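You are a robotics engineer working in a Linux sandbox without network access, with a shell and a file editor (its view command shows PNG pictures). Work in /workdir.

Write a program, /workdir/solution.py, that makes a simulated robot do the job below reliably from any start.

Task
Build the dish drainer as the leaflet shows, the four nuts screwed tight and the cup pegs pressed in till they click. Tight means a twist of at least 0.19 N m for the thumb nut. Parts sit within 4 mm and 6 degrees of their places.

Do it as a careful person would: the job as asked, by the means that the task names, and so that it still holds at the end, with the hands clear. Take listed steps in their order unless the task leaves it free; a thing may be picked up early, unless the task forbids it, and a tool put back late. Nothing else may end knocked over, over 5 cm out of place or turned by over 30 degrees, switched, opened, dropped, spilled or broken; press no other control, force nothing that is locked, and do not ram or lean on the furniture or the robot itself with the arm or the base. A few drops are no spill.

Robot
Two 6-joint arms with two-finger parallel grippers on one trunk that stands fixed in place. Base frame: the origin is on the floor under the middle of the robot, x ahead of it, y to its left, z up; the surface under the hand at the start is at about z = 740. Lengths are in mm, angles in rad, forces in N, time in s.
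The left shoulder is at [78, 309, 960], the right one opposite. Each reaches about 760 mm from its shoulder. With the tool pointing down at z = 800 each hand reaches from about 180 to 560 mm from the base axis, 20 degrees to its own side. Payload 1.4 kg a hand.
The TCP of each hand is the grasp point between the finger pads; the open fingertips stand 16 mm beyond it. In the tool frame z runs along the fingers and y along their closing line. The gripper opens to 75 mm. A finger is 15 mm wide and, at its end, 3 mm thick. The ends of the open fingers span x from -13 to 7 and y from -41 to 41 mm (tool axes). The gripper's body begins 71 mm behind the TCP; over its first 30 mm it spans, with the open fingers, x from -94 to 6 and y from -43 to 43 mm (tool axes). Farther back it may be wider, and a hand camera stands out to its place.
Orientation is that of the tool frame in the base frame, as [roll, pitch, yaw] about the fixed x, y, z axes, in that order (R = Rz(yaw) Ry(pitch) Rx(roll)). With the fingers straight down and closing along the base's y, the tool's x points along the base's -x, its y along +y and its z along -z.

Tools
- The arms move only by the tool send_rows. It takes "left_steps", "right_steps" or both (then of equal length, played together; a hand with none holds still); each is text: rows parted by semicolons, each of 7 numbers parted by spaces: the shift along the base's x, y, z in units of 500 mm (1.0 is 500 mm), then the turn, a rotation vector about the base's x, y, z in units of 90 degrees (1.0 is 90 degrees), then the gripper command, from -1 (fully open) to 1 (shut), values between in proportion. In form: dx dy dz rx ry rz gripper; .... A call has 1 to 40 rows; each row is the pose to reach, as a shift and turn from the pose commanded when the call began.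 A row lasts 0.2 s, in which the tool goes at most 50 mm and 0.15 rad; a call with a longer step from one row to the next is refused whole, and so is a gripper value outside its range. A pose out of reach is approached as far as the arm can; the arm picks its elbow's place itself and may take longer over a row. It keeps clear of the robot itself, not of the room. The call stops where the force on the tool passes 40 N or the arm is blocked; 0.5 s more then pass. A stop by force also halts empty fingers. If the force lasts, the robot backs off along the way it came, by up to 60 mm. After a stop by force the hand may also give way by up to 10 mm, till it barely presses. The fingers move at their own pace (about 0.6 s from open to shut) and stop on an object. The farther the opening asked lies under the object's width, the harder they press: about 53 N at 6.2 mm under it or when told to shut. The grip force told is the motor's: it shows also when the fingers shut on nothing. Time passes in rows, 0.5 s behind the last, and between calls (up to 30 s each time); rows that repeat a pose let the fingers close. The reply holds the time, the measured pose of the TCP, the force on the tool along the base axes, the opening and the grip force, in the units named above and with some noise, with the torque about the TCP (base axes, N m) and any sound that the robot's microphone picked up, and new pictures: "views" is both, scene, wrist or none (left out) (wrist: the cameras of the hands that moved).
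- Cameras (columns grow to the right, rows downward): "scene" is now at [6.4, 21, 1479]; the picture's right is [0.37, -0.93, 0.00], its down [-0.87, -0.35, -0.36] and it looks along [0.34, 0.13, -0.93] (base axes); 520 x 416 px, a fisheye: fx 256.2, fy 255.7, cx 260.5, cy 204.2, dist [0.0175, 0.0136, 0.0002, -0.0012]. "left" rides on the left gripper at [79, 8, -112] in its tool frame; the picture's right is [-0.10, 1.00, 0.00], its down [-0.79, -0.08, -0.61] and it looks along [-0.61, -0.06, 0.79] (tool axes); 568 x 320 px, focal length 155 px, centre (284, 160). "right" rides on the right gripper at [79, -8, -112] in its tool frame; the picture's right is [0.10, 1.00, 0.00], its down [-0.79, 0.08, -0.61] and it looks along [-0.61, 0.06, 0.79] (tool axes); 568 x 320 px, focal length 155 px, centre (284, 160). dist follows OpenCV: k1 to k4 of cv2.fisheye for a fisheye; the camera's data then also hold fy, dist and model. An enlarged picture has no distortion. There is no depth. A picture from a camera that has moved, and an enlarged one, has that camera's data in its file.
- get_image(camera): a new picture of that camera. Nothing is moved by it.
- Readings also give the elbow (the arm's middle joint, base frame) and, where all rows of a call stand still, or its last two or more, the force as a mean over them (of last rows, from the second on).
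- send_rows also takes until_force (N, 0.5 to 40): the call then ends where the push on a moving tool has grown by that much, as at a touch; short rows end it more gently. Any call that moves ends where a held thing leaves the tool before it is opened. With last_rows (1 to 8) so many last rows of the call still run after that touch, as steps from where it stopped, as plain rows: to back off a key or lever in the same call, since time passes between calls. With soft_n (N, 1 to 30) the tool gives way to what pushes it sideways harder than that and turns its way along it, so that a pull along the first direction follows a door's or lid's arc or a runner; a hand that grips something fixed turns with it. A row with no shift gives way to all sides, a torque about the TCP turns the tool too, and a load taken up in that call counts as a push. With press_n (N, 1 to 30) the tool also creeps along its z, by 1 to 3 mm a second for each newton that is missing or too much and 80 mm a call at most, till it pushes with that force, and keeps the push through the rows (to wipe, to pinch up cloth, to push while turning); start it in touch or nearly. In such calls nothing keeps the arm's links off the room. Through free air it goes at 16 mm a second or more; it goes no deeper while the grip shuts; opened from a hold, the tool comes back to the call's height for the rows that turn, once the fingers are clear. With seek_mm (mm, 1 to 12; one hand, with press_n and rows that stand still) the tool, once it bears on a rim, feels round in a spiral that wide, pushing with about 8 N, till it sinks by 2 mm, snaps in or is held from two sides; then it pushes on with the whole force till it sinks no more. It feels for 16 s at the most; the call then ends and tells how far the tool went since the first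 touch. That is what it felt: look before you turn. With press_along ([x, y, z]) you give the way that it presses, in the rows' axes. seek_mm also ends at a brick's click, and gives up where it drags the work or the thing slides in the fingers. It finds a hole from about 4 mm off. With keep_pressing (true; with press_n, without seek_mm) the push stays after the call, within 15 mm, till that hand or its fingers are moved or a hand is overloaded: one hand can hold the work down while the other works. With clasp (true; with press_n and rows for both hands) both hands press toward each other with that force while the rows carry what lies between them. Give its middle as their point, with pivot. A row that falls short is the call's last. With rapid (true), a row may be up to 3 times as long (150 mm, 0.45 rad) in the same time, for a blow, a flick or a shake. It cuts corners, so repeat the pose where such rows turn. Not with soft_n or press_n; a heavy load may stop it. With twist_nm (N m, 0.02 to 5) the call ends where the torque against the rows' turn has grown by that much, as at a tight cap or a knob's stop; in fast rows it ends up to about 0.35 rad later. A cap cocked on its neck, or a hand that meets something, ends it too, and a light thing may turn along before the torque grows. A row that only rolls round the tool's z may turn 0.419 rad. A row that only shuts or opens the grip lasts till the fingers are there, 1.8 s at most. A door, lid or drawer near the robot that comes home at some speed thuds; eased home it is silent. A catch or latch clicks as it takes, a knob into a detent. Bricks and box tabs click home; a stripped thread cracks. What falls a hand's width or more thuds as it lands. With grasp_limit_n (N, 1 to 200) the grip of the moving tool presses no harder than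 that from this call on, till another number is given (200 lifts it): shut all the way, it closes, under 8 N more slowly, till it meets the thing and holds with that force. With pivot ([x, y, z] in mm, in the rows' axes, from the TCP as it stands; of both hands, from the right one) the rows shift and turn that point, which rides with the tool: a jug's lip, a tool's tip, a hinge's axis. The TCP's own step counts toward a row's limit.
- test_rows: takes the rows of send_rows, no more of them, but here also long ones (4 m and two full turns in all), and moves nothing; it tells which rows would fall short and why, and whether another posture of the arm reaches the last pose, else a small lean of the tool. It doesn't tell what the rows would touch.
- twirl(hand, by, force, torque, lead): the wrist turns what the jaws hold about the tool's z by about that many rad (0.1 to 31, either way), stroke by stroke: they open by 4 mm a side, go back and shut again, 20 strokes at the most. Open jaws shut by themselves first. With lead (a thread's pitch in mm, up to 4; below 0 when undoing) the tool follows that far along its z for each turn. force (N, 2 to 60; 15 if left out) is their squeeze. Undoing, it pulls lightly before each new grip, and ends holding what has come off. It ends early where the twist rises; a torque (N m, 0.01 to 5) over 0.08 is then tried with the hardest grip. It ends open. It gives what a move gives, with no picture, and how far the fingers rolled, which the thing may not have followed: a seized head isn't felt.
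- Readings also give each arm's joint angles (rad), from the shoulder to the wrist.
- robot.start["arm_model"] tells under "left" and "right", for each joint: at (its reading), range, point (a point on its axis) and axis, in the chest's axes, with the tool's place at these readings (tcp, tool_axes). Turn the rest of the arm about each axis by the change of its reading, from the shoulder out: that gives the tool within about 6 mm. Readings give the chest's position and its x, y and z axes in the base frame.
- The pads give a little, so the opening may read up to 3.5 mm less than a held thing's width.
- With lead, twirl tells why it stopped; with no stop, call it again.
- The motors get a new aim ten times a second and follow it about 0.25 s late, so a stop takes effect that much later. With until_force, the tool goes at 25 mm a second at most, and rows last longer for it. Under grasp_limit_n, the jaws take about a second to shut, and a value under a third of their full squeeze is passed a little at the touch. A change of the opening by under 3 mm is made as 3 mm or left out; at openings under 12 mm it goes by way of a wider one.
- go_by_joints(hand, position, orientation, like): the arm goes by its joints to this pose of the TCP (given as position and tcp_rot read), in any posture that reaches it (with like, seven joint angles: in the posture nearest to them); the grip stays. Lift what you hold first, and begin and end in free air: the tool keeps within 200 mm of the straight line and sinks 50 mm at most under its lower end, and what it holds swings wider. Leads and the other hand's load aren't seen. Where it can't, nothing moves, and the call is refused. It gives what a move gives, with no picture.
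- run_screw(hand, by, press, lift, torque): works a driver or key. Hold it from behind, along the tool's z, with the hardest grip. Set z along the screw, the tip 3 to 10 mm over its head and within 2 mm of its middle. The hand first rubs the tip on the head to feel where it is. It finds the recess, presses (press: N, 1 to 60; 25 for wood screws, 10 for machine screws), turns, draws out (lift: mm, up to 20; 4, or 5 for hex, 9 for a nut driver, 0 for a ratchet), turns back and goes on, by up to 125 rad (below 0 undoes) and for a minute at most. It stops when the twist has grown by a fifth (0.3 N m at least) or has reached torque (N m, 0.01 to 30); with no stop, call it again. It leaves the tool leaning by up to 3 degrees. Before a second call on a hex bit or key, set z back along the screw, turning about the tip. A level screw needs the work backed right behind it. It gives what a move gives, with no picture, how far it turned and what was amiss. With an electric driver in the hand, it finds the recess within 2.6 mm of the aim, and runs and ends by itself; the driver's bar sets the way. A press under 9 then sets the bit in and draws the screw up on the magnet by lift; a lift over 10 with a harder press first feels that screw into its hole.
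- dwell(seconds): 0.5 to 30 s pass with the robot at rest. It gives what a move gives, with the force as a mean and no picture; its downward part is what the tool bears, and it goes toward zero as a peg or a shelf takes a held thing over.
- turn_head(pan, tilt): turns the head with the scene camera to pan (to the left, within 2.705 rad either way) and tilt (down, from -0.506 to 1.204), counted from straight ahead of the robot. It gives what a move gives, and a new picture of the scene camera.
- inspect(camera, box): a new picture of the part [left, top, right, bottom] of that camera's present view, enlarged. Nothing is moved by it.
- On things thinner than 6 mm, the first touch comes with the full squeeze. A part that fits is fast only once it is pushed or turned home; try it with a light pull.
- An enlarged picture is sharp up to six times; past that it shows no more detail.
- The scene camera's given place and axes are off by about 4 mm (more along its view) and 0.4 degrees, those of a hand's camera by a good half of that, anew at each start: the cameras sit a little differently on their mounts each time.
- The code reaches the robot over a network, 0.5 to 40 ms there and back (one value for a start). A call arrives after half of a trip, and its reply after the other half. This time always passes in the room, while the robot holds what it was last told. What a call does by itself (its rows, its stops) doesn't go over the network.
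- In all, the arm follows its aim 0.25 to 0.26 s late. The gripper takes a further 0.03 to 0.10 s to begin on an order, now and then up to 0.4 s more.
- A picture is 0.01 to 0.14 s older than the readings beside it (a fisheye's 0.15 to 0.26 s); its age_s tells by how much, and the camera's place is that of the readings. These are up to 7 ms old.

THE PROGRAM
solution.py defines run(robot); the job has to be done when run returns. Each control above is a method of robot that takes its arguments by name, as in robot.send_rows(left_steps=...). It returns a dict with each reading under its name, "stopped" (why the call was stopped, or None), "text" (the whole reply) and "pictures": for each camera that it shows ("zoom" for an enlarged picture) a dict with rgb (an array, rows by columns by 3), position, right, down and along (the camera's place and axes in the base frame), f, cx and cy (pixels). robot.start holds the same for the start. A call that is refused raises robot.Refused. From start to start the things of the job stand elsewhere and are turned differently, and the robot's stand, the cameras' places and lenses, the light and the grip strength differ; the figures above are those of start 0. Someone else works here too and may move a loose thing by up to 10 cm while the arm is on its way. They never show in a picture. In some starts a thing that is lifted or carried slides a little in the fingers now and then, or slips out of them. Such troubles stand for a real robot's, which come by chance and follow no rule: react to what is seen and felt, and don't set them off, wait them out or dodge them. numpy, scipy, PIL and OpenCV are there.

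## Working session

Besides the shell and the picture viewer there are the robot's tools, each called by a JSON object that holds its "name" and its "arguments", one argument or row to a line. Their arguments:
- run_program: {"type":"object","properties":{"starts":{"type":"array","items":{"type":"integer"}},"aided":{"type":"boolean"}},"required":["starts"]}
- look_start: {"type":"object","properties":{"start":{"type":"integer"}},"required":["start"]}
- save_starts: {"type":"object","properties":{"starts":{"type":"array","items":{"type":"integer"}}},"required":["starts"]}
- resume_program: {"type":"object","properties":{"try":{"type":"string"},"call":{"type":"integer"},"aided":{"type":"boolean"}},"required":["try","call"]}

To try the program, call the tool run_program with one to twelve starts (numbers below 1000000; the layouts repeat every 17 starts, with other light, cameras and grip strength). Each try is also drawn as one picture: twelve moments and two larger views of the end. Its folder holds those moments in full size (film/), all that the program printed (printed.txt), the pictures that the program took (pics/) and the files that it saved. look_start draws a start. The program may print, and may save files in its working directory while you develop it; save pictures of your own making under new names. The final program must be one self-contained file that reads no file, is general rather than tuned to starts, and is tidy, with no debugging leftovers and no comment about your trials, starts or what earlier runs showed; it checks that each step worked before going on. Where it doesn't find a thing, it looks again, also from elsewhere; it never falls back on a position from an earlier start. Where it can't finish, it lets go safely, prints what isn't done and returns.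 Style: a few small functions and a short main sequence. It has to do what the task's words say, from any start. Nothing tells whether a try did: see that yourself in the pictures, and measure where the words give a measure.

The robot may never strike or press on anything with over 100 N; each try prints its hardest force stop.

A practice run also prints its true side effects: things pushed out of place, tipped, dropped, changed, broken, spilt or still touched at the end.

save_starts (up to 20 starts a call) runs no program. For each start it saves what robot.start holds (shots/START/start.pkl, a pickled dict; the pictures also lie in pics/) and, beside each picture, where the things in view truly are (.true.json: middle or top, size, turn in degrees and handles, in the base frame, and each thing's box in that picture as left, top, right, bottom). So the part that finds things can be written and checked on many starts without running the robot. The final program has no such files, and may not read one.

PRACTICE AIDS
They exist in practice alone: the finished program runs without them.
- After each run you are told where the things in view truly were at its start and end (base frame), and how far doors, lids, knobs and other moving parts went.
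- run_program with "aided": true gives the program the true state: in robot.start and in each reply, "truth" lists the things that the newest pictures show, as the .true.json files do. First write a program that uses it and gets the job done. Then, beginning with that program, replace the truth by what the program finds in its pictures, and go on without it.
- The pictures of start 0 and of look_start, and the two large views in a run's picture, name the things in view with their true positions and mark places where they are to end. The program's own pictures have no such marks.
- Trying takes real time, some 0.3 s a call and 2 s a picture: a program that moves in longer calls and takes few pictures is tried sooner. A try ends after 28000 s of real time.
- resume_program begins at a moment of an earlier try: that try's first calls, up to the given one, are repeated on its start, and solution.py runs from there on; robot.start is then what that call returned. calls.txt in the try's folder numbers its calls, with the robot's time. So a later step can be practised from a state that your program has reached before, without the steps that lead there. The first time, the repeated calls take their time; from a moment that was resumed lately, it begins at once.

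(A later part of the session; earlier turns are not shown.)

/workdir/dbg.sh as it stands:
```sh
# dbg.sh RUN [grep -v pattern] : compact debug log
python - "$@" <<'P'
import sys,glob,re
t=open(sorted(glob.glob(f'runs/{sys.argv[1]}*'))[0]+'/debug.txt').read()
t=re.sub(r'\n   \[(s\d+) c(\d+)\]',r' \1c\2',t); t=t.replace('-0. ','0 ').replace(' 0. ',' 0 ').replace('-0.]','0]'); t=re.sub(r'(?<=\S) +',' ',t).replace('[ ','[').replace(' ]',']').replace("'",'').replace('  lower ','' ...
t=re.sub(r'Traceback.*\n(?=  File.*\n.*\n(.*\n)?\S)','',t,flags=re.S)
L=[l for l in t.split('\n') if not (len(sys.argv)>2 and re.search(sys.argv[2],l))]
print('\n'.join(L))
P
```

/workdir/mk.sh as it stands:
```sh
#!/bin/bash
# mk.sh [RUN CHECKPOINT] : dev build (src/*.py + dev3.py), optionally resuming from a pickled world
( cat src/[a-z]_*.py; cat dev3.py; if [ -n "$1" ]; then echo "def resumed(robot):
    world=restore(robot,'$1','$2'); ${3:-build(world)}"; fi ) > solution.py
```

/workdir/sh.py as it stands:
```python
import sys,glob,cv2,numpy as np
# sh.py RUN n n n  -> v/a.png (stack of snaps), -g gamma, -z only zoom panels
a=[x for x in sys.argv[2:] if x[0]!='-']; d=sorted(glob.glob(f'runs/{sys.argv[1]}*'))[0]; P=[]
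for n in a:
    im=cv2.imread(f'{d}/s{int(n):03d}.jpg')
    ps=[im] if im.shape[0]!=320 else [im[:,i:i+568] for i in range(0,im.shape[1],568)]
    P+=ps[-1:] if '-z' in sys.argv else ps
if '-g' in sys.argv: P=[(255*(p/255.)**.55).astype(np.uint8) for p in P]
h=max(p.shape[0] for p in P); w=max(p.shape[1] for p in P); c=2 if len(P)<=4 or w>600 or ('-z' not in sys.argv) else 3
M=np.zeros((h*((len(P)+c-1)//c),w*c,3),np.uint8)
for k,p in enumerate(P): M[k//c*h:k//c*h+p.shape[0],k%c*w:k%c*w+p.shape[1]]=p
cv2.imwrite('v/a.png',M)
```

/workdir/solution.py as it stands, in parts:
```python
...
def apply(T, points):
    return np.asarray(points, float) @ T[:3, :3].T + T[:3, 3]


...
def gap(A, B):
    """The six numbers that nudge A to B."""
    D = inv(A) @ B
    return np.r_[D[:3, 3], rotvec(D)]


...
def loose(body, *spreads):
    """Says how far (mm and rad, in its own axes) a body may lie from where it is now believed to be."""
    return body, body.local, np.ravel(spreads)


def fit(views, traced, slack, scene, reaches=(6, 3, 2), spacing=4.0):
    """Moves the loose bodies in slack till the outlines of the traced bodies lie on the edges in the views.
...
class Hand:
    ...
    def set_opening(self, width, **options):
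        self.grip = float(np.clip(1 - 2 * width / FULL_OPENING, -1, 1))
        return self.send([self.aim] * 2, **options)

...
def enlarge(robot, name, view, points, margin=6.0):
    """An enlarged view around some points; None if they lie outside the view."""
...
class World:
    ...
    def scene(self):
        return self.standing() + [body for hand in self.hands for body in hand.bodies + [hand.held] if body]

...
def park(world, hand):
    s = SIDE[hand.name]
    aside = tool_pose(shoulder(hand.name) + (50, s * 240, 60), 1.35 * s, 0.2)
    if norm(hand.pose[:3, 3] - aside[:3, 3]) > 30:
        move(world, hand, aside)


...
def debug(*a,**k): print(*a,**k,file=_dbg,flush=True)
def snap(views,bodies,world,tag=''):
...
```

```bash
cd /workdir && bash dbg.sh 026 'look \{nut: [01]\.[089]\d*\}' | cut -c1-330 | head -75
```

```text
CHECKPOINT rail 98
shift [-130. 10. 0.] [nut, nut, nut]
  look {nut: 0.7} wrist:[-0.2 -0.4 -0.5 6.2 -2.2 -1.7] nut:[-0.1 2.6 0 0 0 0] s0c102
  look {nut: 0.78} wrist:[0 0.1 -0.4 -1.4 0.8 0.6] nut:[0.8 -0.7 0 0 0 0] s1c106
  grip nut 33.2 [-0.6 -0.4 14.6] [0 0.7 -1.1 0.4 -6.1 -1.9]
  lifted 24.6 [0.6 -0.4 -1.9]
  look {nut: 0.75} wrist:[0. 0 0. 0 0. 0.] pinch:[1.5 -0.1 1.7 0.5 7.1 -0.3] s2c120
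  miss [-1. 0.3 1.1 -0.5 10.1 6.1]
6.1 0 [0 -0.4 0.8] ; lower 1.2 0 [-2.4 0.2 1.7] ; lower -1.7 0 [-0.7 -1.4 1.2] ; lower -3.4 0 [-0.8 0.3 0.9] ; lower -4.5 1 [-3.2 0.3 5.1] ;
  look {nut: 0.6} wrist:[-0.8 0 -1.2 0.4 -8.4 -0.1] nut:[-2.3 -0.2 0 0 0 0] s3c131
  look {nut: 0.61} wrist:[-0.2 -0.3 -0.5 5.7 -1.8 -1.4] nut:[-1.6 2.4 0 0 0 0] s4c136
  look {nut: 0.6} wrist:[0 -0.2 -0.1 3. 0.3 -0.7] nut:[-0.1 1.2 0 0 0 0] s5c139
  grip nut 25.4 [0.2 0.3 0.3] [0 0 -0.5 2.9 1.2 1.4]
  lifted 24.8 [0.4 -0.3 -1.2]
  look {nut: 0.6} wrist:[0. 0 0. 0 0. 0.] pinch:[-0.2 0.1 -0.2 -0.1 -0.3 0.2] s6c151
  miss [0.3 0 3.7 1.7 -2.1 4.8]
9.5 0 [-0.2 -0.8 1.2] ; lower 5.0 0 [0.2 -0.4 1.3] ; lower 0.1 0 [0.2 -0.8 1.5] ; lower -2.5 1 [-2.7 -0.4 6.9] ;
  look {nut: 0.59} wrist:[-0.2 0 -0.5 0.3 -1. 0.1] nut:[-1.1 0.2 0 0 0 0] s7c161
  look {nut: 0.62} wrist:[-0.1 -0.4 -0.2 8.7 -1.8 -1.1] nut:[-1.2 3.2 0 0 0 0] s8c166
  look {nut: 0.64} wrist:[0 -0.1 -0.2 2.3 0.5 0] nut:[-0.2 0.4 0 0 0 0] s9c171
  grip nut 24.8 [-0.5 -1. 1.7] [0 0.4 -0.4 -0.6 -0.6 -3.3]
  lifted 24.3 [0.7 0.6 -2.2]
  look {nut: 0.6} wrist:[0. 0 0. 0 0. 0.] pinch:[-0.1 -0.1 0.7 -0.1 1.8 0] s10c183
  miss [-1. 0 3.7 -0.6 -1.4 3.5]
9.1 0 [-4.1 0.4 1.5] ; lower 4.2 0 [-3.1 0.9 0.5] ; lower 0.1 0 [-1. -0.1 0.9] ; lower -3.5 0 [-3.8 0.8 0.3] ; lower -5.0 0 [-5. 1.4 2.8] ; lower -5.7 1 [-3.6 0.6 7.7] ;
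  look {nut: 0.55} wrist:[0 -0.1 -0.7 0.1 2.5 -0.2] nut:[-1. 0.5 0 0 0 0] s11c195
  look {base: 0.72} wrist:[0.2 0.4 0.4 -1.1 0.2 -3.2] base:[1.2 -2.9 0 0 0 -0.7] s12c203
  look {base: 0.76} wrist:[0.1 0.2 -0.3 4.9 -0.6 -1.3] base:[0.5 -1.4 0 0 0 1.6] s13c210
  grip socket 21.9 [2.9 -1.2 -0.5] [0.4 -0.3 1.1 2.9 0.4 -0.4]
  look {base: 0.07} wrist:[0.7 -0.5 0.5 10.9 11.6 -0.8] base:[5.2 3.6 0 0 0 2.] s14c222
  File "solution.py", line 1234, in look_at
    raise Trouble(f"the {part.kind} is not where it was")
<run_path>.Trouble: the base is not where it was
```

```bash
cd /workdir && cat > x1.py <<'E'
def resumed(robot):
    world=World(robot); data=[]
    for hand in world.hands:
        park(world,hand); C=hand.camera.local
        for w in (75,60,45,30,15,45,60):
            hand.set_opening(w); hand.camera.local=C
            view, slack = hand.view(), [loose(hand.camera, 3, 3, 3, 0.003, 0.003, 0.003)]
            fit([view], hand.fingers, slack, world.scene(), (4, 3, 2), 2)
            tips = [apply(finger.pose, (0, 0, z)) for finger in hand.fingers for z in (16, -20)]
            z=enlarge(world.robot, hand.name, view, tips)
            share, _ = fit([z], hand.fingers, slack, world.scene(), (5, 3, 2))
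            debug(hand.name,w,hand.opening,gap(C,hand.camera.local)*K,np.array(list(share.values()))*10)
            snap([z],hand.fingers,world)
E
./mk.sh; cat x1.py >> solution.py
```

```text
(no output)
```

{"name": "run_program", "arguments": {
  "starts": [12,3],
  "aided": true
}}

```text
start 12: the program ran to its end; ended at 40 s after 46 calls; force stops 0; side effects: none; picture: runs/027_start12/film.png
truly, at the start (base frame, mm): drainer base middle [474.0, -48.0, 761.0], turned -89.0 degrees; drainer rail middle [389.0, 154.0, 750.0], turned -2.0 degrees; drainer rail middle [478.0, 240.0, 750.0], turned 1.0 degrees; tall hoop middle [512.0, -276.0, 806.0], turned -1.0 degrees; tall hoop middle [470.0, -275.0, 806.0], turned -1.0 degrees; tall hoop middle [428.0, -274.0, 806.0], turned -1.0 degrees; low hoop middle [386.0, -273.0, 788.0], turned -1.0 degrees; low hoop middle [344.0, -272.0, 788.0], turned -1.0 degrees; low hoop middle [302.0, -272.0, 788.0], turned -1.0 degrees; cutlery pot middle [351.0, -498.0, 780.0], turned 178.0 degrees; pot divider middle [429.0, -431.0, 790.0], turned 34.0 degrees; thumb nut middle [298.0, -28.0, 747.0], turned -130.0 degrees; thumb nut middle [320.0, 307.0, 747.0], turned 162.0 degrees; thumb nut middle [324.0, -83.0, 747.0], turned 24.0 degrees; thumb nut middle [275.0, -171.0, 747.0], turned 178.0 degrees; cup peg middle [458.0, 313.0, 795.0], turned -76.0 degrees
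truly, at the end (base frame, mm): drainer base middle [474.0, -48.0, 761.0], turned -89.0 degrees; drainer rail middle [389.0, 154.0, 750.0], turned -2.0 degrees; drainer rail middle [478.0, 240.0, 750.0], turned 1.0 degrees; tall hoop middle [512.0, -276.0, 806.0], turned -1.0 degrees; tall hoop middle [470.0, -275.0, 806.0], turned -1.0 degrees; tall hoop middle [428.0, -274.0, 806.0], turned -1.0 degrees; low hoop middle [386.0, -273.0, 788.0], turned -1.0 degrees; low hoop middle [344.0, -272.0, 788.0], turned -1.0 degrees; low hoop middle [302.0, -272.0, 788.0], turned -1.0 degrees; cutlery pot middle [351.0, -498.0, 780.0], turned 178.0 degrees; pot divider middle [429.0, -431.0, 790.0], turned 34.0 degrees; thumb nut middle [298.0, -28.0, 747.0], turned -130.0 degrees; thumb nut middle [320.0, 307.0, 747.0], turned 162.0 degrees; thumb nut middle [324.0, -83.0, 747.0], turned 24.0 degrees; thumb nut middle [275.0, -171.0, 747.0], turned 178.0 degrees; cup peg middle [458.0, 313.0, 795.0], turned -76.0 degrees
real time 15

start 3: the program ran to its end; ended at 39 s after 46 calls; force stops 0; side effects: none; picture: runs/027_start3/film.png
truly, at the start (base frame, mm): drainer base middle [547.0, -23.0, 761.0], turned 174.0 degrees; drainer rail middle [496.0, 196.0, 750.0], turned -3.0 degrees; drainer rail middle [453.0, 273.0, 750.0], turned 0.0 degrees; tall hoop middle [661.0, -277.0, 806.0], turned -6.0 degrees; tall hoop middle [619.0, -273.0, 806.0], turned -6.0 degrees; tall hoop middle [578.0, -268.0, 806.0], turned -6.0 degrees; low hoop middle [536.0, -264.0, 788.0], turned -6.0 degrees; low hoop middle [494.0, -260.0, 788.0], turned -6.0 degrees; low hoop middle [452.0, -256.0, 788.0], turned -6.0 degrees; cutlery pot middle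 [495.0, -388.0, 780.0], turned -101.0 degrees; pot divider middle [356.0, -291.0, 790.0], turned 177.0 degrees; thumb nut middle [335.0, -54.0, 747.0], turned -177.0 degrees; thumb nut middle [374.0, 144.0, 747.0], turned 166.0 degrees; thumb nut middle [317.0, 204.0, 747.0], turned -15.0 degrees; thumb nut middle [344.0, -157.0, 747.0], turned -153.0 degrees; cup peg middle [456.0, 337.0, 795.0], turned -81.0 degrees
truly, at the end (base frame, mm): drainer base middle [547.0, -23.0, 761.0], turned 174.0 degrees; drainer rail middle [496.0, 196.0, 750.0], turned -3.0 degrees; drainer rail middle [453.0, 273.0, 750.0], turned 0.0 degrees; tall hoop middle [661.0, -277.0, 806.0], turned -6.0 degrees; tall hoop middle [619.0, -273.0, 806.0], turned -6.0 degrees; tall hoop middle [578.0, -268.0, 806.0], turned -6.0 degrees; low hoop middle [536.0, -264.0, 788.0], turned -6.0 degrees; low hoop middle [494.0, -260.0, 788.0], turned -6.0 degrees; low hoop middle [452.0, -256.0, 788.0], turned -6.0 degrees; cutlery pot middle [495.0, -388.0, 780.0], turned -101.0 degrees; pot divider middle [356.0, -291.0, 790.0], turned 177.0 degrees; thumb nut middle [335.0, -54.0, 747.0], turned -177.0 degrees; thumb nut middle [374.0, 144.0, 747.0], turned 166.0 degrees; thumb nut middle [317.0, 204.0, 747.0], turned -15.0 degrees; thumb nut middle [344.0, -157.0, 747.0], turned -153.0 degrees; cup peg middle [456.0, 337.0, 795.0], turned -81.0 degrees
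real time 14
```

```bash
cd /workdir && bash dbg.sh 027_start12; bash dbg.sh 027_start3; python sh.py 027_start12 1 3 8 10
```

```text
left 75 75.1 [-0.1 -0.6 5.3 0.2 0 0.2] [9.9 10.] s0c5
left 60 59.9 [-0.1 -0.6 5.9 0.1 0 0.3] [9.5 9.9] s1c8
left 45 45.1 [-0.1 -0.6 5.3 -0.2 0 0.2] [9.5 9.8] s2c11
left 30 30.0 [-0.1 -0.7 5.8 -0.8 0.2 0.1] [9.5 9.8] s3c14
left 15 15.1 [-0.2 -0.8 5.6 -0.9 0.7 0.2] [9.4 9.8] s4c17
left 45 45.1 [-0.1 -0.5 5.3 -0.2 0 0.2] [9.5 9.8] s5c20
left 60 59.9 [-0.1 -0.6 5.9 0.1 0 0.3] [9.5 9.9] s6c23
right 75 75.1 [0.1 -1.4 3.3 0.5 -0.1 -1.2] [7. 10.] s7c28
right 60 59.9 [0.1 -1.4 3.8 0.4 -0.2 -1.2] [9.2 9.7] s8c31
right 45 45.1 [0.1 -1.5 3.3 -0.1 -0.3 -0.7] [9.5 7.3] s9c34
right 30 30.0 [0.1 -1.7 4. -0.4 -0.3 -0.4] [9.1 9.1] s10c37
right 15 15.1 [0.1 -1.6 3.6 -0.7 -0.3 -0.6] [9.8 5.7] s11c40
right 45 45.1 [0.1 -1.5 3.3 -0.2 -0.2 -0.7] [9.3 7.3] s12c43
right 60 59.9 [0.1 -1.4 3.8 0.3 -0.1 -1.1] [9.2 9.7] s13c46

left 75 74.9 [-1.4 0.5 3.5 0 -0.3 0.2] [9.9 10.] s0c5
left 60 60.1 [-1.4 0.6 3.1 -0.1 -0.4 0.2] [9.7 9.8] s1c8
left 45 44.9 [-1.4 0.4 3.9 -0.5 -0.5 -0.2] [9.7 9.9] s2c11
left 30 30.0 [-1.3 0.2 3.8 -1.5 -0.7 -0.5] [9.5 9.9] s3c14
left 15 14.9 [-1.3 0.1 4.8 -1.3 -0.5 -0.4] [9.9 10.] s4c17
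left 45 44.9 [-1.4 0.4 3.9 -0.5 -0.5 -0.2] [9.7 9.9] s5c20
left 60 60.1 [-1.4 0.6 3.1 -0.1 -0.4 0.2] [9.7 9.8] s6c23
right 75 74.9 [1.5 2.2 -2.1 -0.2 0.1 -1.2] [9.9 10.] s7c28
right 60 60.1 [1.5 2.3 -2.6 -0.3 0.1 -0.7] [8.9 9.8] s8c31
right 45 44.9 [1.5 2. -1.8 -0.7 -0.1 -0.6] [8. 9.8] s9c34
right 30 30.0 [1.6 1.8 -1.6 -1.1 -0.7 -0.9] [8.7 9.7] s10c37
right 15 14.9 [1.6 1.7 -0.1 -0.3 -1.2 -1.9] [9. 9.1] s11c40
right 45 44.9 [1.5 2. -1.7 -0.7 -0.1 -0.7] [8. 9.8] s12c43
right 60 60.1 [1.5 2.3 -2.6 -0.3 0 -0.7] [8.9 9.9] s13c46
```

View /workdir/v/a.png

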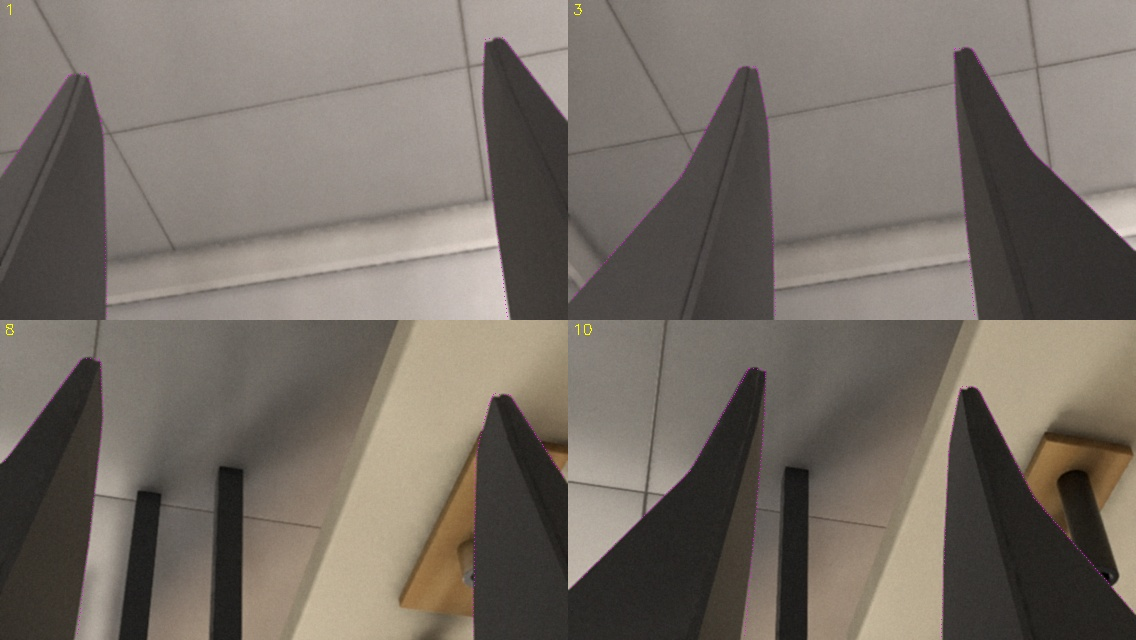

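```bash
cd /workdir && wc -l src/*.py && cat mk.sh dbg.sh dev3.py
```

```text
  156 src/a_geom.py
  151 src/b_shapes.py
  234 src/c_vision.py
  160 src/d_hand.py
  150 src/e_survey.py
  218 src/f_plan.py
  127 src/g_world.py
  225 src/h_skills.py
   74 src/i_main.py
 1495 total
#!/bin/bash
# mk.sh [RUN CHECKPOINT] : dev build (src/*.py + dev3.py), optionally resuming from a pickled world
( cat src/[a-z]_*.py; cat dev3.py; if [ -n "$1" ]; then echo "def resumed(robot):
    world=restore(robot,'$1','$2'); ${3:-build(world)}"; fi ) > solution.py
# dbg.sh RUN [grep -v pattern] : compact debug log
python - "$@" <<'P'
import sys,glob,re
t=open(sorted(glob.glob(f'runs/{sys.argv[1]}*'))[0]+'/debug.txt').read()
t=re.sub(r'\n   \[(s\d+) c(\d+)\]',r' \1c\2',t); t=t.replace('-0. ','0 ').replace(' 0. ',' 0 ').replace('-0.]','0]'); t=re.sub(r'(?<=\S) +',' ',t).replace('[ ','[').replace(' ]',']').replace("'",'').replace('  lower ','')
t=re.sub(r'Traceback.*\n(?=  File.*\n.*\n(.*\n)?\S)','',t,flags=re.S)
L=[l for l in t.split('\n') if not (len(sys.argv)>2 and re.search(sys.argv[2],l))]
print('\n'.join(L))
P
import pickle, sys, glob, traceback, time
np.set_printoptions(precision=1,suppress=True,linewidth=220)
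K=np.array([1,1,1,1e3,1e3,1e3]); SHOTS=[]; LINES=[]; CALLS=[0]
class Count:
    def __init__(s,robot): s.r=robot; s.start=robot.start; s.Refused=robot.Refused
    def __getattr__(s,n):
        f=getattr(s.r,n)
        def g(**k):
            CALLS[0]+=1; return f(**k)
        return g
_dbg=open('debug.txt','w')
def debug(*a,**k): print(*a,**k,file=_dbg,flush=True)
def snap(views,bodies,world,tag=''):
    sc=world.scene(); ims=[]
    for v in views:
        im=v.rgb.copy()
        for b in bodies:
            for p in Edges(b,v,sc,4).pixels().round().astype(int):
                if v.holds(p,0): im[p[1],p[0]]=(255,0,255)
        ims.append(im)
    im=np.hstack(ims); cv2.putText(im,f'{len(SHOTS)} {tag}',(4,14),0,.5,(255,255,0),1)
    cv2.imwrite(f's{len(SHOTS):03d}.jpg',im[...,::-1],[1,95]); debug(f'   [s{len(SHOTS)} c{CALLS[0]}]'); SHOTS.append(tag)
for _c in (Body,Solid,Hand,World): setattr(sys.modules['__main__'],_c.__name__,_c); _c.__module__='__main__'
def checkpoint(world,name):
    r=world.robot; name=name.replace(' ','_')
    for o in world.hands+[world]: o.robot=None
    pickle.dump((world,CALLS[0]),open(name+'.pkl','wb')); debug('CHECKPOINT',name,CALLS[0])
    for o in world.hands+[world]: o.robot=r
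def restore(robot,run,name):
    world,CALLS[0]=pickle.load(open(glob.glob(f'/workdir/runs/{run}*/{name}.pkl')[0],'rb'))
    for o in world.hands+[world]: o.robot=robot
    for b in world.kit+[world.trunk]+[b for h in world.hands for b in h.bodies]: b.solids=SHAPES.get(b.kind,[])
    return world
_run=run
def run(robot):
    t=time.time()
    try: (globals().get('resumed') or _run)(Count(robot))
    except Exception: debug(traceback.format_exc()); print(traceback.format_exc()[-400:])
    print('real time',round(time.time()-t))
```

```bash
cd /workdir && cat src/a_geom.py src/b_shapes.py src/d_hand.py
```

```text
import collections
import functools
import heapq
import itertools

import cv2
import numpy as np
from scipy import ndimage
from scipy.spatial import ConvexHull
from scipy.spatial.transform import Rotation

TABLE_Z = 740.0
UP = np.array([0.0, 0.0, 1.0])
SIDE = {"left": 1, "right": -1}


class Trouble(Exception):
    """A step did not work out."""


# ---------------------------------------------------------------- poses

def frame(position=(0, 0, 0), rotation=None):
    T = np.eye(4)
    T[:3, 3] = position
    if rotation is not None:
        T[:3, :3] = rotation
    return T


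def rot(vector):
    return Rotation.from_rotvec(vector).as_matrix()


def rotvec(matrix):
    return Rotation.from_matrix(matrix[:3, :3]).as_rotvec()


def rx(a):
    c, s = np.cos(a), np.sin(a)
    return np.array([[1, 0, 0], [0, c, -s], [0, s, c]])


def ry(a):
    c, s = np.cos(a), np.sin(a)
    return np.array([[c, 0, s], [0, 1, 0], [-s, 0, c]])


def rz(a):
    c, s = np.cos(a), np.sin(a)
    return np.array([[c, -s, 0], [s, c, 0], [0, 0, 1]])


def inv(T):
    return frame(-T[:3, :3].T @ T[:3, 3], T[:3, :3].T)


def apply(T, points):
    return np.asarray(points, float) @ T[:3, :3].T + T[:3, 3]


def shifted(T, shift):
    return frame(shift) @ T


def raised(T, height):
    return shifted(T, (0, 0, height))


def turned(T, vector, about):
    R = rot(vector)
    return frame(about + R @ (T[:3, 3] - about), R @ T[:3, :3])


def nudged(T, step):
    """T moved by six numbers along and about its own axes."""
    return T @ frame(step[:3], rot(step[3:]))


def gap(A, B):
    """The six numbers that nudge A to B."""
    D = inv(A) @ B
    return np.r_[D[:3, 3], rotvec(D)]


def on_table(x, y, yaw=0.0):
    return frame((x, y, TABLE_Z), rz(yaw))


def yaw_of(T):
    return np.arctan2(T[1, 0], T[0, 0])


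def norm(v):
    return np.linalg.norm(v, axis=-1)


def unit(v):
    return v / np.maximum(norm(v), 1e-9)[..., None]


def wrap(a, period=2 * np.pi):
    return (a + period / 2) % period - period / 2


# ---------------------------------------------------------------- arm kinematics

UPPER_ARM, FOREARM, FOREARM_BEND = 264.0, np.hypot(245, 60), np.arctan2(60, 245)
WRIST_DROP, WRIST_TO_TCP = 74.0, np.array([44.0, 0.0, 166.3])
JOINT_RANGE = np.array([[-2.58, 3.01], [-1.53, 2.05], [0.035, 3.05], [-1.535, 1.535], [0.035, 3.1], [-2.059, 2.059]])
DOWN = np.diag([-1.0, 1.0, -1.0])


def shoulder(hand):
    return np.array([60.0, 300.0 * SIDE[hand], 960.0])


def chain(hand, q):
    """A point on each joint's axis, the axes, and the tool's pose."""
    s, quarter = SIDE[hand], np.pi / 2
    R1 = rz(-s * q[0])
    R2 = R1 @ ry(q[1])
    R3 = R2 @ ry(q[2] - quarter)
    R4 = R3 @ ry(q[3] - quarter)
    R5 = R4 @ rx(s * (q[4] - quarter))
    R6 = R5 @ rz(s * q[5]) @ DOWN
    points = np.cumsum([shoulder(hand), R1[:, 0] * 20, R2[:, 2] * UPPER_ARM, R3 @ (245, 0, 60),
                        -R4[:, 2] * WRIST_DROP, np.zeros(3)], axis=0)
    axes = np.array([-s * UP, R1[:, 1], R1[:, 1], R1[:, 1], s * R4[:, 0], s * R5[:, 2]])
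    return points, axes, frame(points[5] + R6 @ WRIST_TO_TCP, R6)


def joints_for(hand, T):
    """The joint angles, elbow up, that give one or many poses of the tool; not numbers where it is too far."""
    s = SIDE[hand]
    x, y, z = np.moveaxis(T[..., :3, 3] - T[..., :3, :3] @ WRIST_TO_TCP - shoulder(hand), -1, 0)
    heading, M = np.arctan2(y, x), T[..., :3, :3] @ DOWN
    cos, sin = np.cos(heading)[..., None], np.sin(heading)[..., None]
    ahead, aside = cos * M[..., 0, :] + sin * M[..., 1, :], cos * M[..., 1, :] - sin * M[..., 0, :]
    pitch, roll = np.arctan2(ahead[..., 2], M[..., 2, 2]), -np.arcsin(np.clip(aside[..., 2], -1, 1))
    r, z = np.hypot(x, y) - 20 + WRIST_DROP * np.sin(pitch), z + WRIST_DROP * np.cos(pitch)
    c = (r * r + z * z - UPPER_ARM ** 2 - FOREARM ** 2) / (2 * UPPER_ARM * FOREARM)
    bend = np.arccos(np.where(abs(c) < 1, c, np.nan))
    lift = np.arctan2(r, z) - np.arctan2(FOREARM * np.sin(bend), UPPER_ARM + FOREARM * c)
    elbow = bend + FOREARM_BEND
    return np.stack([-s * heading, lift, elbow, pitch - lift - elbow + np.pi, s * roll + np.pi / 2,
                     s * np.arctan2(aside[..., 0], aside[..., 1])], -1)


def strain(q, margin=0.08):
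    """A cost for coming near a joint's limit or a straight elbow; infinite beyond them."""
    room, bend = np.minimum(q - JOINT_RANGE[:, 0], JOINT_RANGE[:, 1] - q), q[..., 2] - FOREARM_BEND
    cost = 10 * (np.maximum(0.3 - room, 0) ** 2).sum(-1) + 5 * np.maximum(0.85 - bend, 0) ** 2
    return np.where((room.min(-1) > margin) & (bend > 0.22 + margin), cost, np.inf)


# ---------------------------------------------------------------- shapes of the kit (mm, foot at z = 0)

COLOURS = {"table": (165, 152, 128), "tray": (60, 68, 77), "wood": (160, 118, 66), "hole": (38, 26, 14),
           "pit": (22, 25, 28), "teal": (30, 135, 122), "white": (180, 176, 172), "steel": (150, 145, 142),
           "black": (30, 30, 30), "robot": (55, 53, 52), "shade": (112, 108, 100)}
PAINT = {name: i for i, name in enumerate(COLOURS)}


class Solid:
    """A convex piece of a part. Its outline is matched in pictures if it is traced."""

    def __init__(self, points, paint, traced=True, bulk=True):
        self.paint, self.traced, self.bulk = PAINT[paint], traced, bulk
        hull = ConvexHull(np.asarray(points, float))
        self.planes, face = np.unique(hull.equations.round(4) + 0.0, axis=0, return_inverse=True)
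        face = face.ravel()
        edges = [(*np.delete(hull.simplices[i], k), face[i], face[j]) for i, others in enumerate(hull.neighbors)
                 for k, j in enumerate(others) if i < j and face[i] != face[j]]
        edges = np.array(edges)
        self.ends, self.faces = hull.points[edges[:, :2]], edges[:, 2:]
        self.corners = hull.points[hull.vertices]
        self.centre = (self.corners.min(0) + self.corners.max(0)) / 2
        self.radius = norm(self.corners - self.centre).max()


def corners(x, y, z):
    return np.array(list(itertools.product(x, y, z)), float)


def lathe(x, y, profile, sides=24):
    """Points of a round body about an upright axis, from (radius, height) pairs."""
    a = np.arange(sides) * 2 * np.pi / sides
    grow = 2 / (1 + np.cos(np.pi / sides))
    return np.vstack([np.c_[x + grow * r * np.cos(a), y + grow * r * np.sin(a), np.full(sides, z)] for r, z in profile])


def spot(x, y, z, radius, paint="hole", traced=True):
    """The mouth of a hole."""
    return Solid(lathe(x, y, [(radius, z - 0.02), (radius, z + 0.02)], 16 if radius < 10 else 36), paint, traced, bulk=False)


def rod(a, b, radius, sides=12):
    a, b = np.array(a, float), np.array(b, float)
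    axis = unit(b - a)
    u = unit(np.cross(axis, (1, 0, 0) if abs(axis[0]) < 0.9 else (0, 1, 0)))
    ring = lathe(0, 0, [(radius, 0)], sides) @ np.array([u, np.cross(axis, u), axis])
    return np.vstack([a + ring, b + ring])


def rounded_box(x, y, z, r):
    steps = [(0, 1, 1), (0.3, 0.3, 1)]
    cuts = {p for step in steps for p in itertools.permutations(step)}
    return np.vstack([corners(*[(lo + r * c, hi - r * c) for (lo, hi), c in zip((x, y, z), cut)]) for cut in cuts])


FLOOR, RIM_TOP, STUD_TOP, SOCKET_TOP, RING_TOP = 8.0, 16.0, 40.0, 24.0, 18.0
RAIL_Y, STUD_X = (78.0, -2.0), 125.0
SOCKETS = [(-110.0, -66.0), (-45.0, -66.0), (20.0, -66.0)]
RING = (100.0, -66.0)
HOOP_X = [-85.0, -51.0, -17.0, 17.0, 51.0, 85.0]
RAIL_HEIGHT, NUT_HEIGHT, HOOP_SPAN = 20.0, 13.5, 80.0
HOLDER_TOP, PEG_HOLDER_TOP = 34.0, 20.0


def base_shape():
    solids = [Solid(corners((-150, 150), (-110, 110), (0, FLOOR)), "tray", False)]
    for s in (-1, 1):
        solids.append(Solid(corners((-150, 150), (s * 106, s * 110), (0, RIM_TOP)), "tray"))
        solids.append(Solid(corners((s * 146, s * 150), (-110, 110), (0, RIM_TOP)), "tray"))
        for y in RAIL_Y:
            solids.append(Solid(lathe(s * STUD_X, y, [(3, FLOOR), (3, 28)], 12), "tray", False))
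            solids.append(Solid(lathe(s * STUD_X, y, [(3, 28), (3, STUD_TOP - 1), (2, STUD_TOP)], 16), "steel"))
    for x, y in SOCKETS:
        solids += [Solid(lathe(x, y, [(11, FLOOR), (11, SOCKET_TOP - 1)]), "tray", False), spot(x, y, SOCKET_TOP - 1, 6.3, "pit")]
    return solids + [Solid(lathe(*RING, [(33, FLOOR), (33, RING_TOP)]), "tray", False)]


def rail_shape():
    holes = [spot(x, 0, z, 3.4) for x in [-STUD_X, STUD_X] + HOOP_X for z in (0, RAIL_HEIGHT)]
    return [Solid(corners((-140, 140), (-12, 12), (0, RAIL_HEIGHT)), "wood")] + holes


def nut_shape():
    return [Solid(lathe(0, 0, [(12.6, 0), (12.6, NUT_HEIGHT)]), "black")]


def hoop_shape(height, paint):
    solids, wire = [Solid(rounded_box((-6, 6), (-27.6, 27.6), (height - 13, height), 2), paint)], height - 6.5
    for s in (-1, 1):
        y = s * HOOP_SPAN / 2
        bend = [(0, y, wire - 10), (0, y - s * 3, wire - 3), (0, y - s * 10, wire), (0, y - s * 13, wire)]
        solids.append(Solid(rod((0, y, 0), bend[0], 2.5), "steel"))
        solids += [Solid(rod(a, b, 2.5, 6), "steel", False) for a, b in zip(bend, bend[1:])]
    return solids


def peg_shape():
    return [Solid(lathe(0, 0, [(6, 0), (6, 14)]), "wood"), Solid(lathe(0, 0, [(8, 14), (8, 85)]), "wood"),
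            Solid(lathe(0, 0, [(8.3, 85), (8.3, 95.5), (4.6, 99.3)]), "teal")]


def pot_shape():
    return [Solid(lathe(0, 0, [(28, 0), (28, 80)], 36), "white"), spot(0, 0, 80, 25.5, "shade")]


def divider_shape():
    return [Solid(lathe(0, 0, [(23.4, 0), (23.4, 3.7)], 32), "teal"),
            Solid(corners((-20.6, 20.6), (-1.3, 1.3), (3, 73.5)), "teal"),
            Solid(rounded_box((-10.6, 10.6), (-5.7, 5.7), (73.5, 99), 2), "teal")]


def hoop_holder_shape():
    holes = [spot(42 * (i - 2.5), s * HOOP_SPAN / 2, HOLDER_TOP, 3.4, traced=False) for i in range(6) for s in (-1, 1)]
    return [Solid(corners((-125, 125), (-55, 55), (0, HOLDER_TOP)), "wood")] + holes


def peg_holder_shape():
    return [Solid(corners((-80, 80), (-30, 30), (0, PEG_HOLDER_TOP)), "wood")]


def finger_shape(s):
    """One finger, in the tool frame, with its pad at y = 0."""
    sections = [((-3.6, 3.2), 1.5, 16), ((-7, 6), 2.5, 14.8), ((-27, 5.3), 7.6, -11), ((-48.5, 6.3), 24.5, -53),
                ((-40, 5), 12, -22), ((-94, 6), 20, -42), ((-94, 6), 24, -58)]
    cuts = [corners(x, (0, s * thick), (z,)) for x, thick, z in sections]
    return [Solid(np.vstack(cuts[:3]), "robot"), Solid(np.vstack(cuts[2:4]), "robot"), Solid(np.vstack(cuts[4:]), "robot", False)]


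def palm_shape():
    """The gripper's body, the wrist behind it and the camera on its rod."""
    return [Solid(corners((-94, 6), (-48, 48), (-85, -55)), "robot", False),
            Solid(lathe(-44, 0, [(32, -200), (32, -85)], 12), "robot", False),
            Solid(corners((-44, 80), (-12, 12), (-128, -118)), "robot", False),
            Solid(corners((0, 26), (-22, 22), (-13, 13)) @ ry(0.91).T + (80, 0, -113), "robot", False)]


def trunk_shape():
    """The plate that carries the arms, and the arms' feet."""
    feet = [Solid(lathe(*shoulder(hand)[:2], [(50, 840), (50, 990)], 12), "robot", False) for hand in SIDE]
    return feet + [Solid(corners((-200, 165), (-450, 450), (785, 840)), "robot", False)]


SHAPES = {"base": base_shape(), "rail": rail_shape(), "nut": nut_shape(), "tall hoop": hoop_shape(121, "teal"),
          "low hoop": hoop_shape(86, "white"), "peg": peg_shape(), "pot": pot_shape(), "divider": divider_shape(),
          "hoop holder": hoop_holder_shape(), "peg holder": peg_holder_shape(),
          "trunk": trunk_shape(),
          "finger+": finger_shape(1), "finger-": finger_shape(-1), "palm": palm_shape()}
ROUND = ("nut", "peg", "pot")
UPRIGHT = np.eye(4)


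# ---------------------------------------------------------------- one arm with its gripper and camera

FULL_OPENING = 75.0
TOOL_TO_WRIST = frame(-WRIST_TO_TCP)
PAD = np.array([-1.5, 0, 9])
PLAY = np.array([1.0, 1.0, 1.0, 0.009, 0.009, 0.009])
UNKNOWN_ARM = np.array([7.0, 7.0, 7.0, 0.06, 0.06, 0.05])


def tool_pose(point, heading=0.0, tilt=0.0):
    """Fingers down at a point, the camera looking toward the heading, the tips leaning that way by the tilt."""
    return frame(point, rz(heading) @ ry(-tilt) @ DOWN)


def eased(count):
    u = np.arange(1, count + 1) / count
    return 0.3 * u + 0.7 * (u - np.sin(2 * np.pi * u) / (2 * np.pi))


class Hand:
    """Poses given to its methods are true ones; the joints' zero errors and play lie between them and the readings."""

    def __init__(self, robot, name):
        self.robot, self.name = robot, name
        self.zero, self.shift, self.play = np.zeros(6), np.zeros(3), np.eye(4)
        self.spread, self.sightings = UNKNOWN_ARM, []
        self.wrist = Body("wrist", np.eye(4))
        self.tool = Body("palm", inv(TOOL_TO_WRIST), self.wrist)
        self.fingers = [Body(kind, np.eye(4), self.tool) for kind in ("finger+", "finger-")]
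        self.pinch = Body("pinch", frame(PAD), self.tool)
        self.bodies, self.held, self.grip = [self.tool] + self.fingers, None, -1.0
        self.note(robot.start)
        self.aim = self.read
        self.camera = Body("camera", inv(self.read) @ camera_pose(robot.start["pictures"][name]), self.tool)

    def note(self, reply):
        """Takes in the readings of a reply."""
        self.reply, key = reply, self.name + "_"
        self.read = frame(reply[key + "position"], Rotation.from_euler("xyz", reply[key + "tcp_rot"]).as_matrix())
        self.opening, self.force = reply[key + "opening"], np.array(reply[key + "contact_force"])
        self.joints = self.joints_near(self.read, np.delete(reply[key + "joint angles"], 2))
        self.wrist.local = self.true_pose(self.joints) @ self.play @ TOOL_TO_WRIST
        for finger, s in zip(self.fingers, (1, -1)):
            finger.local = frame((0, s * max(self.opening, 0) / 2, 0))
        return reply

    def joints_near(self, T, otherwise):
        q = joints_for(self.name, T)
        return q if abs(q - otherwise).max() < 0.05 else otherwise

    def true_pose(self, joints):
        return shifted(chain(self.name, joints + self.zero)[2], self.shift)

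    def joints_to(self, T):
        return joints_for(self.name, shifted(T, -self.shift)) - self.zero

    def reading_at(self, T):
        """What the arm would read with the tool truly at T."""
        q = self.joints_to(T @ inv(self.play))
        if np.isnan(q).any():
            raise Trouble(f"the {self.name} hand cannot reach {T[:3, 3].round()}")
        return chain(self.name, q)[2]

    @property
    def pose(self):
        return self.tool.pose

    def send(self, aims, **options):
        for i in range(0, len(aims), 40):
            rows = [np.r_[(T[:3, 3] - self.aim[:3, 3]) / 500, rotvec(T @ inv(self.aim)) / (np.pi / 2), self.grip]
                    for T in aims[i:i + 40]]
            text = ";".join(" ".join(f"{v:.6f}" for v in row) for row in rows)
            reply = self.note(self.robot.send_rows(**{self.name + "_steps": text}, **options))
            self.aim = aims[i:i + 40][-1]
            if reply["stopped"]:
                self.aim = self.read
                break
        return reply

    def glide(self, at, pace, hold=1, **options):
        """Follows the aims at(u), u from 0 to 1, at no more than pace mm a row."""
        marks = [at(u) for u in np.linspace(0, 1, 9)]
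        steps = np.array([gap(A, B) for A, B in zip(marks, marks[1:])])
        count = int(8 * 1.7 * max(norm(steps[:, :3]).max() / pace, norm(steps[:, 3:]).max() / min(0.12, pace / 200))) + 1
        return self.send([at(u) for u in eased(count)] + [marks[-1]] * hold, **options)

    def swing(self, route, pace=40):
        """Goes through a list of joint postures."""
        self.play = np.eye(4)
        for goal in route:
            start = self.joints_near(self.aim, self.joints)
            reply = self.glide(lambda u: chain(self.name, start + u * (goal - start))[2], pace, hold=0)
            if reply["stopped"]:
                raise Trouble(f"the {self.name} arm was stopped: {reply['stopped']}")

    def slide(self, aim, pace=20, **options):
        """Moves the aim in a straight line."""
        start, step = self.aim, gap(self.aim, aim)
        return self.glide(lambda u: nudged(start, u * step), pace, **options)

    def go(self, T, pace=20, **options):
        return self.slide(self.reading_at(T), pace, **options)

    def settle(self, T, point=None, within=0.3, tries=4):
        """Goes to T and takes out what the joints' friction leaves, till a point that rides with the tool is in place."""
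        goal = self.reading_at(T)
        point = np.zeros(3) if point is None else apply(inv(T), point)
        self.slide(goal if norm(goal[:3, 3] - self.read[:3, 3]) > 3 else self.aim @ inv(self.read) @ goal, 10)
        for _ in range(tries):
            miss = apply(goal, point) - apply(self.read, point)
            if norm(miss * (1, 1, 0.5)) < within:
                break
            self.send([shifted(self.aim, 0.8 * miss)])

    def set_opening(self, width, **options):
        self.grip = float(np.clip(1 - 2 * width / FULL_OPENING, -1, 1))
        return self.send([self.aim] * 2, **options)

    def view(self):
        reply = self.send([self.aim], views="wrist")
        return View(reply["pictures"][self.name], self.camera)

    def keep_play(self):
        """Keeps what a picture has shown about the tool's pose for the next small moves."""
        self.play = inv(self.true_pose(self.joints)) @ self.pose

    def learn(self, information):
        """Refits the joints' zero errors with one more sighting: the tool's pose now, known to that information."""
        noise = np.linalg.inv(information + 1e-6 * np.eye(6)) + np.diag(PLAY ** 2)
        self.sightings.append((self.joints, self.wrist.pose, np.linalg.inv(noise)))
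        prior = np.diag(1 / np.array([0.02, 0.02, 0.02, 0.06, 0.04, 0.04, 4, 4, 1.5]) ** 2)
        for _ in range(3):
            H, g = prior.copy(), -prior @ np.r_[self.zero, self.shift]
            for q, seen, weight in self.sightings:
                points, axes, T = chain(self.name, q + self.zero)
                W = shifted(T, self.shift) @ TOOL_TO_WRIST
                R = W[:3, :3]
                J = np.block([[R.T @ np.cross(axes, points[5] - points).T, R.T], [R.T @ axes.T, np.zeros((3, 3))]])
                miss = gap(W, seen)
                weight = weight / (1 + miss @ weight @ miss / 30)
                H, g = H + J.T @ weight @ J, g + J.T @ weight @ miss
            step = np.linalg.solve(H, g)
            self.zero, self.shift = self.zero + step[:6], self.shift + step[6:]
        self.play = np.eye(4)
        self.note(self.reply)


def enlarge(robot, name, view, points, margin=6.0):
    """An enlarged view around some points; None if they lie outside the view."""
    pixels, depth = view.project(np.reshape(points, (-1, 3)))
    pixels = pixels[(depth > 20) & view.holds(pixels, 0)]
    if not len(pixels):
        return None
    low, high = pixels.min(0) - margin, pixels.max(0) + margin
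    half = view.size / 2 * np.clip(((high - low) / view.size).max(), 1 / 6, 1)
    middle = np.clip((low + high) / 2, half, view.size - half)
    box = [int(v) for v in np.r_[middle - half, middle + half]]
    return View(robot.inspect(camera=name, box=box)["pictures"]["zoom"], view.camera)
```

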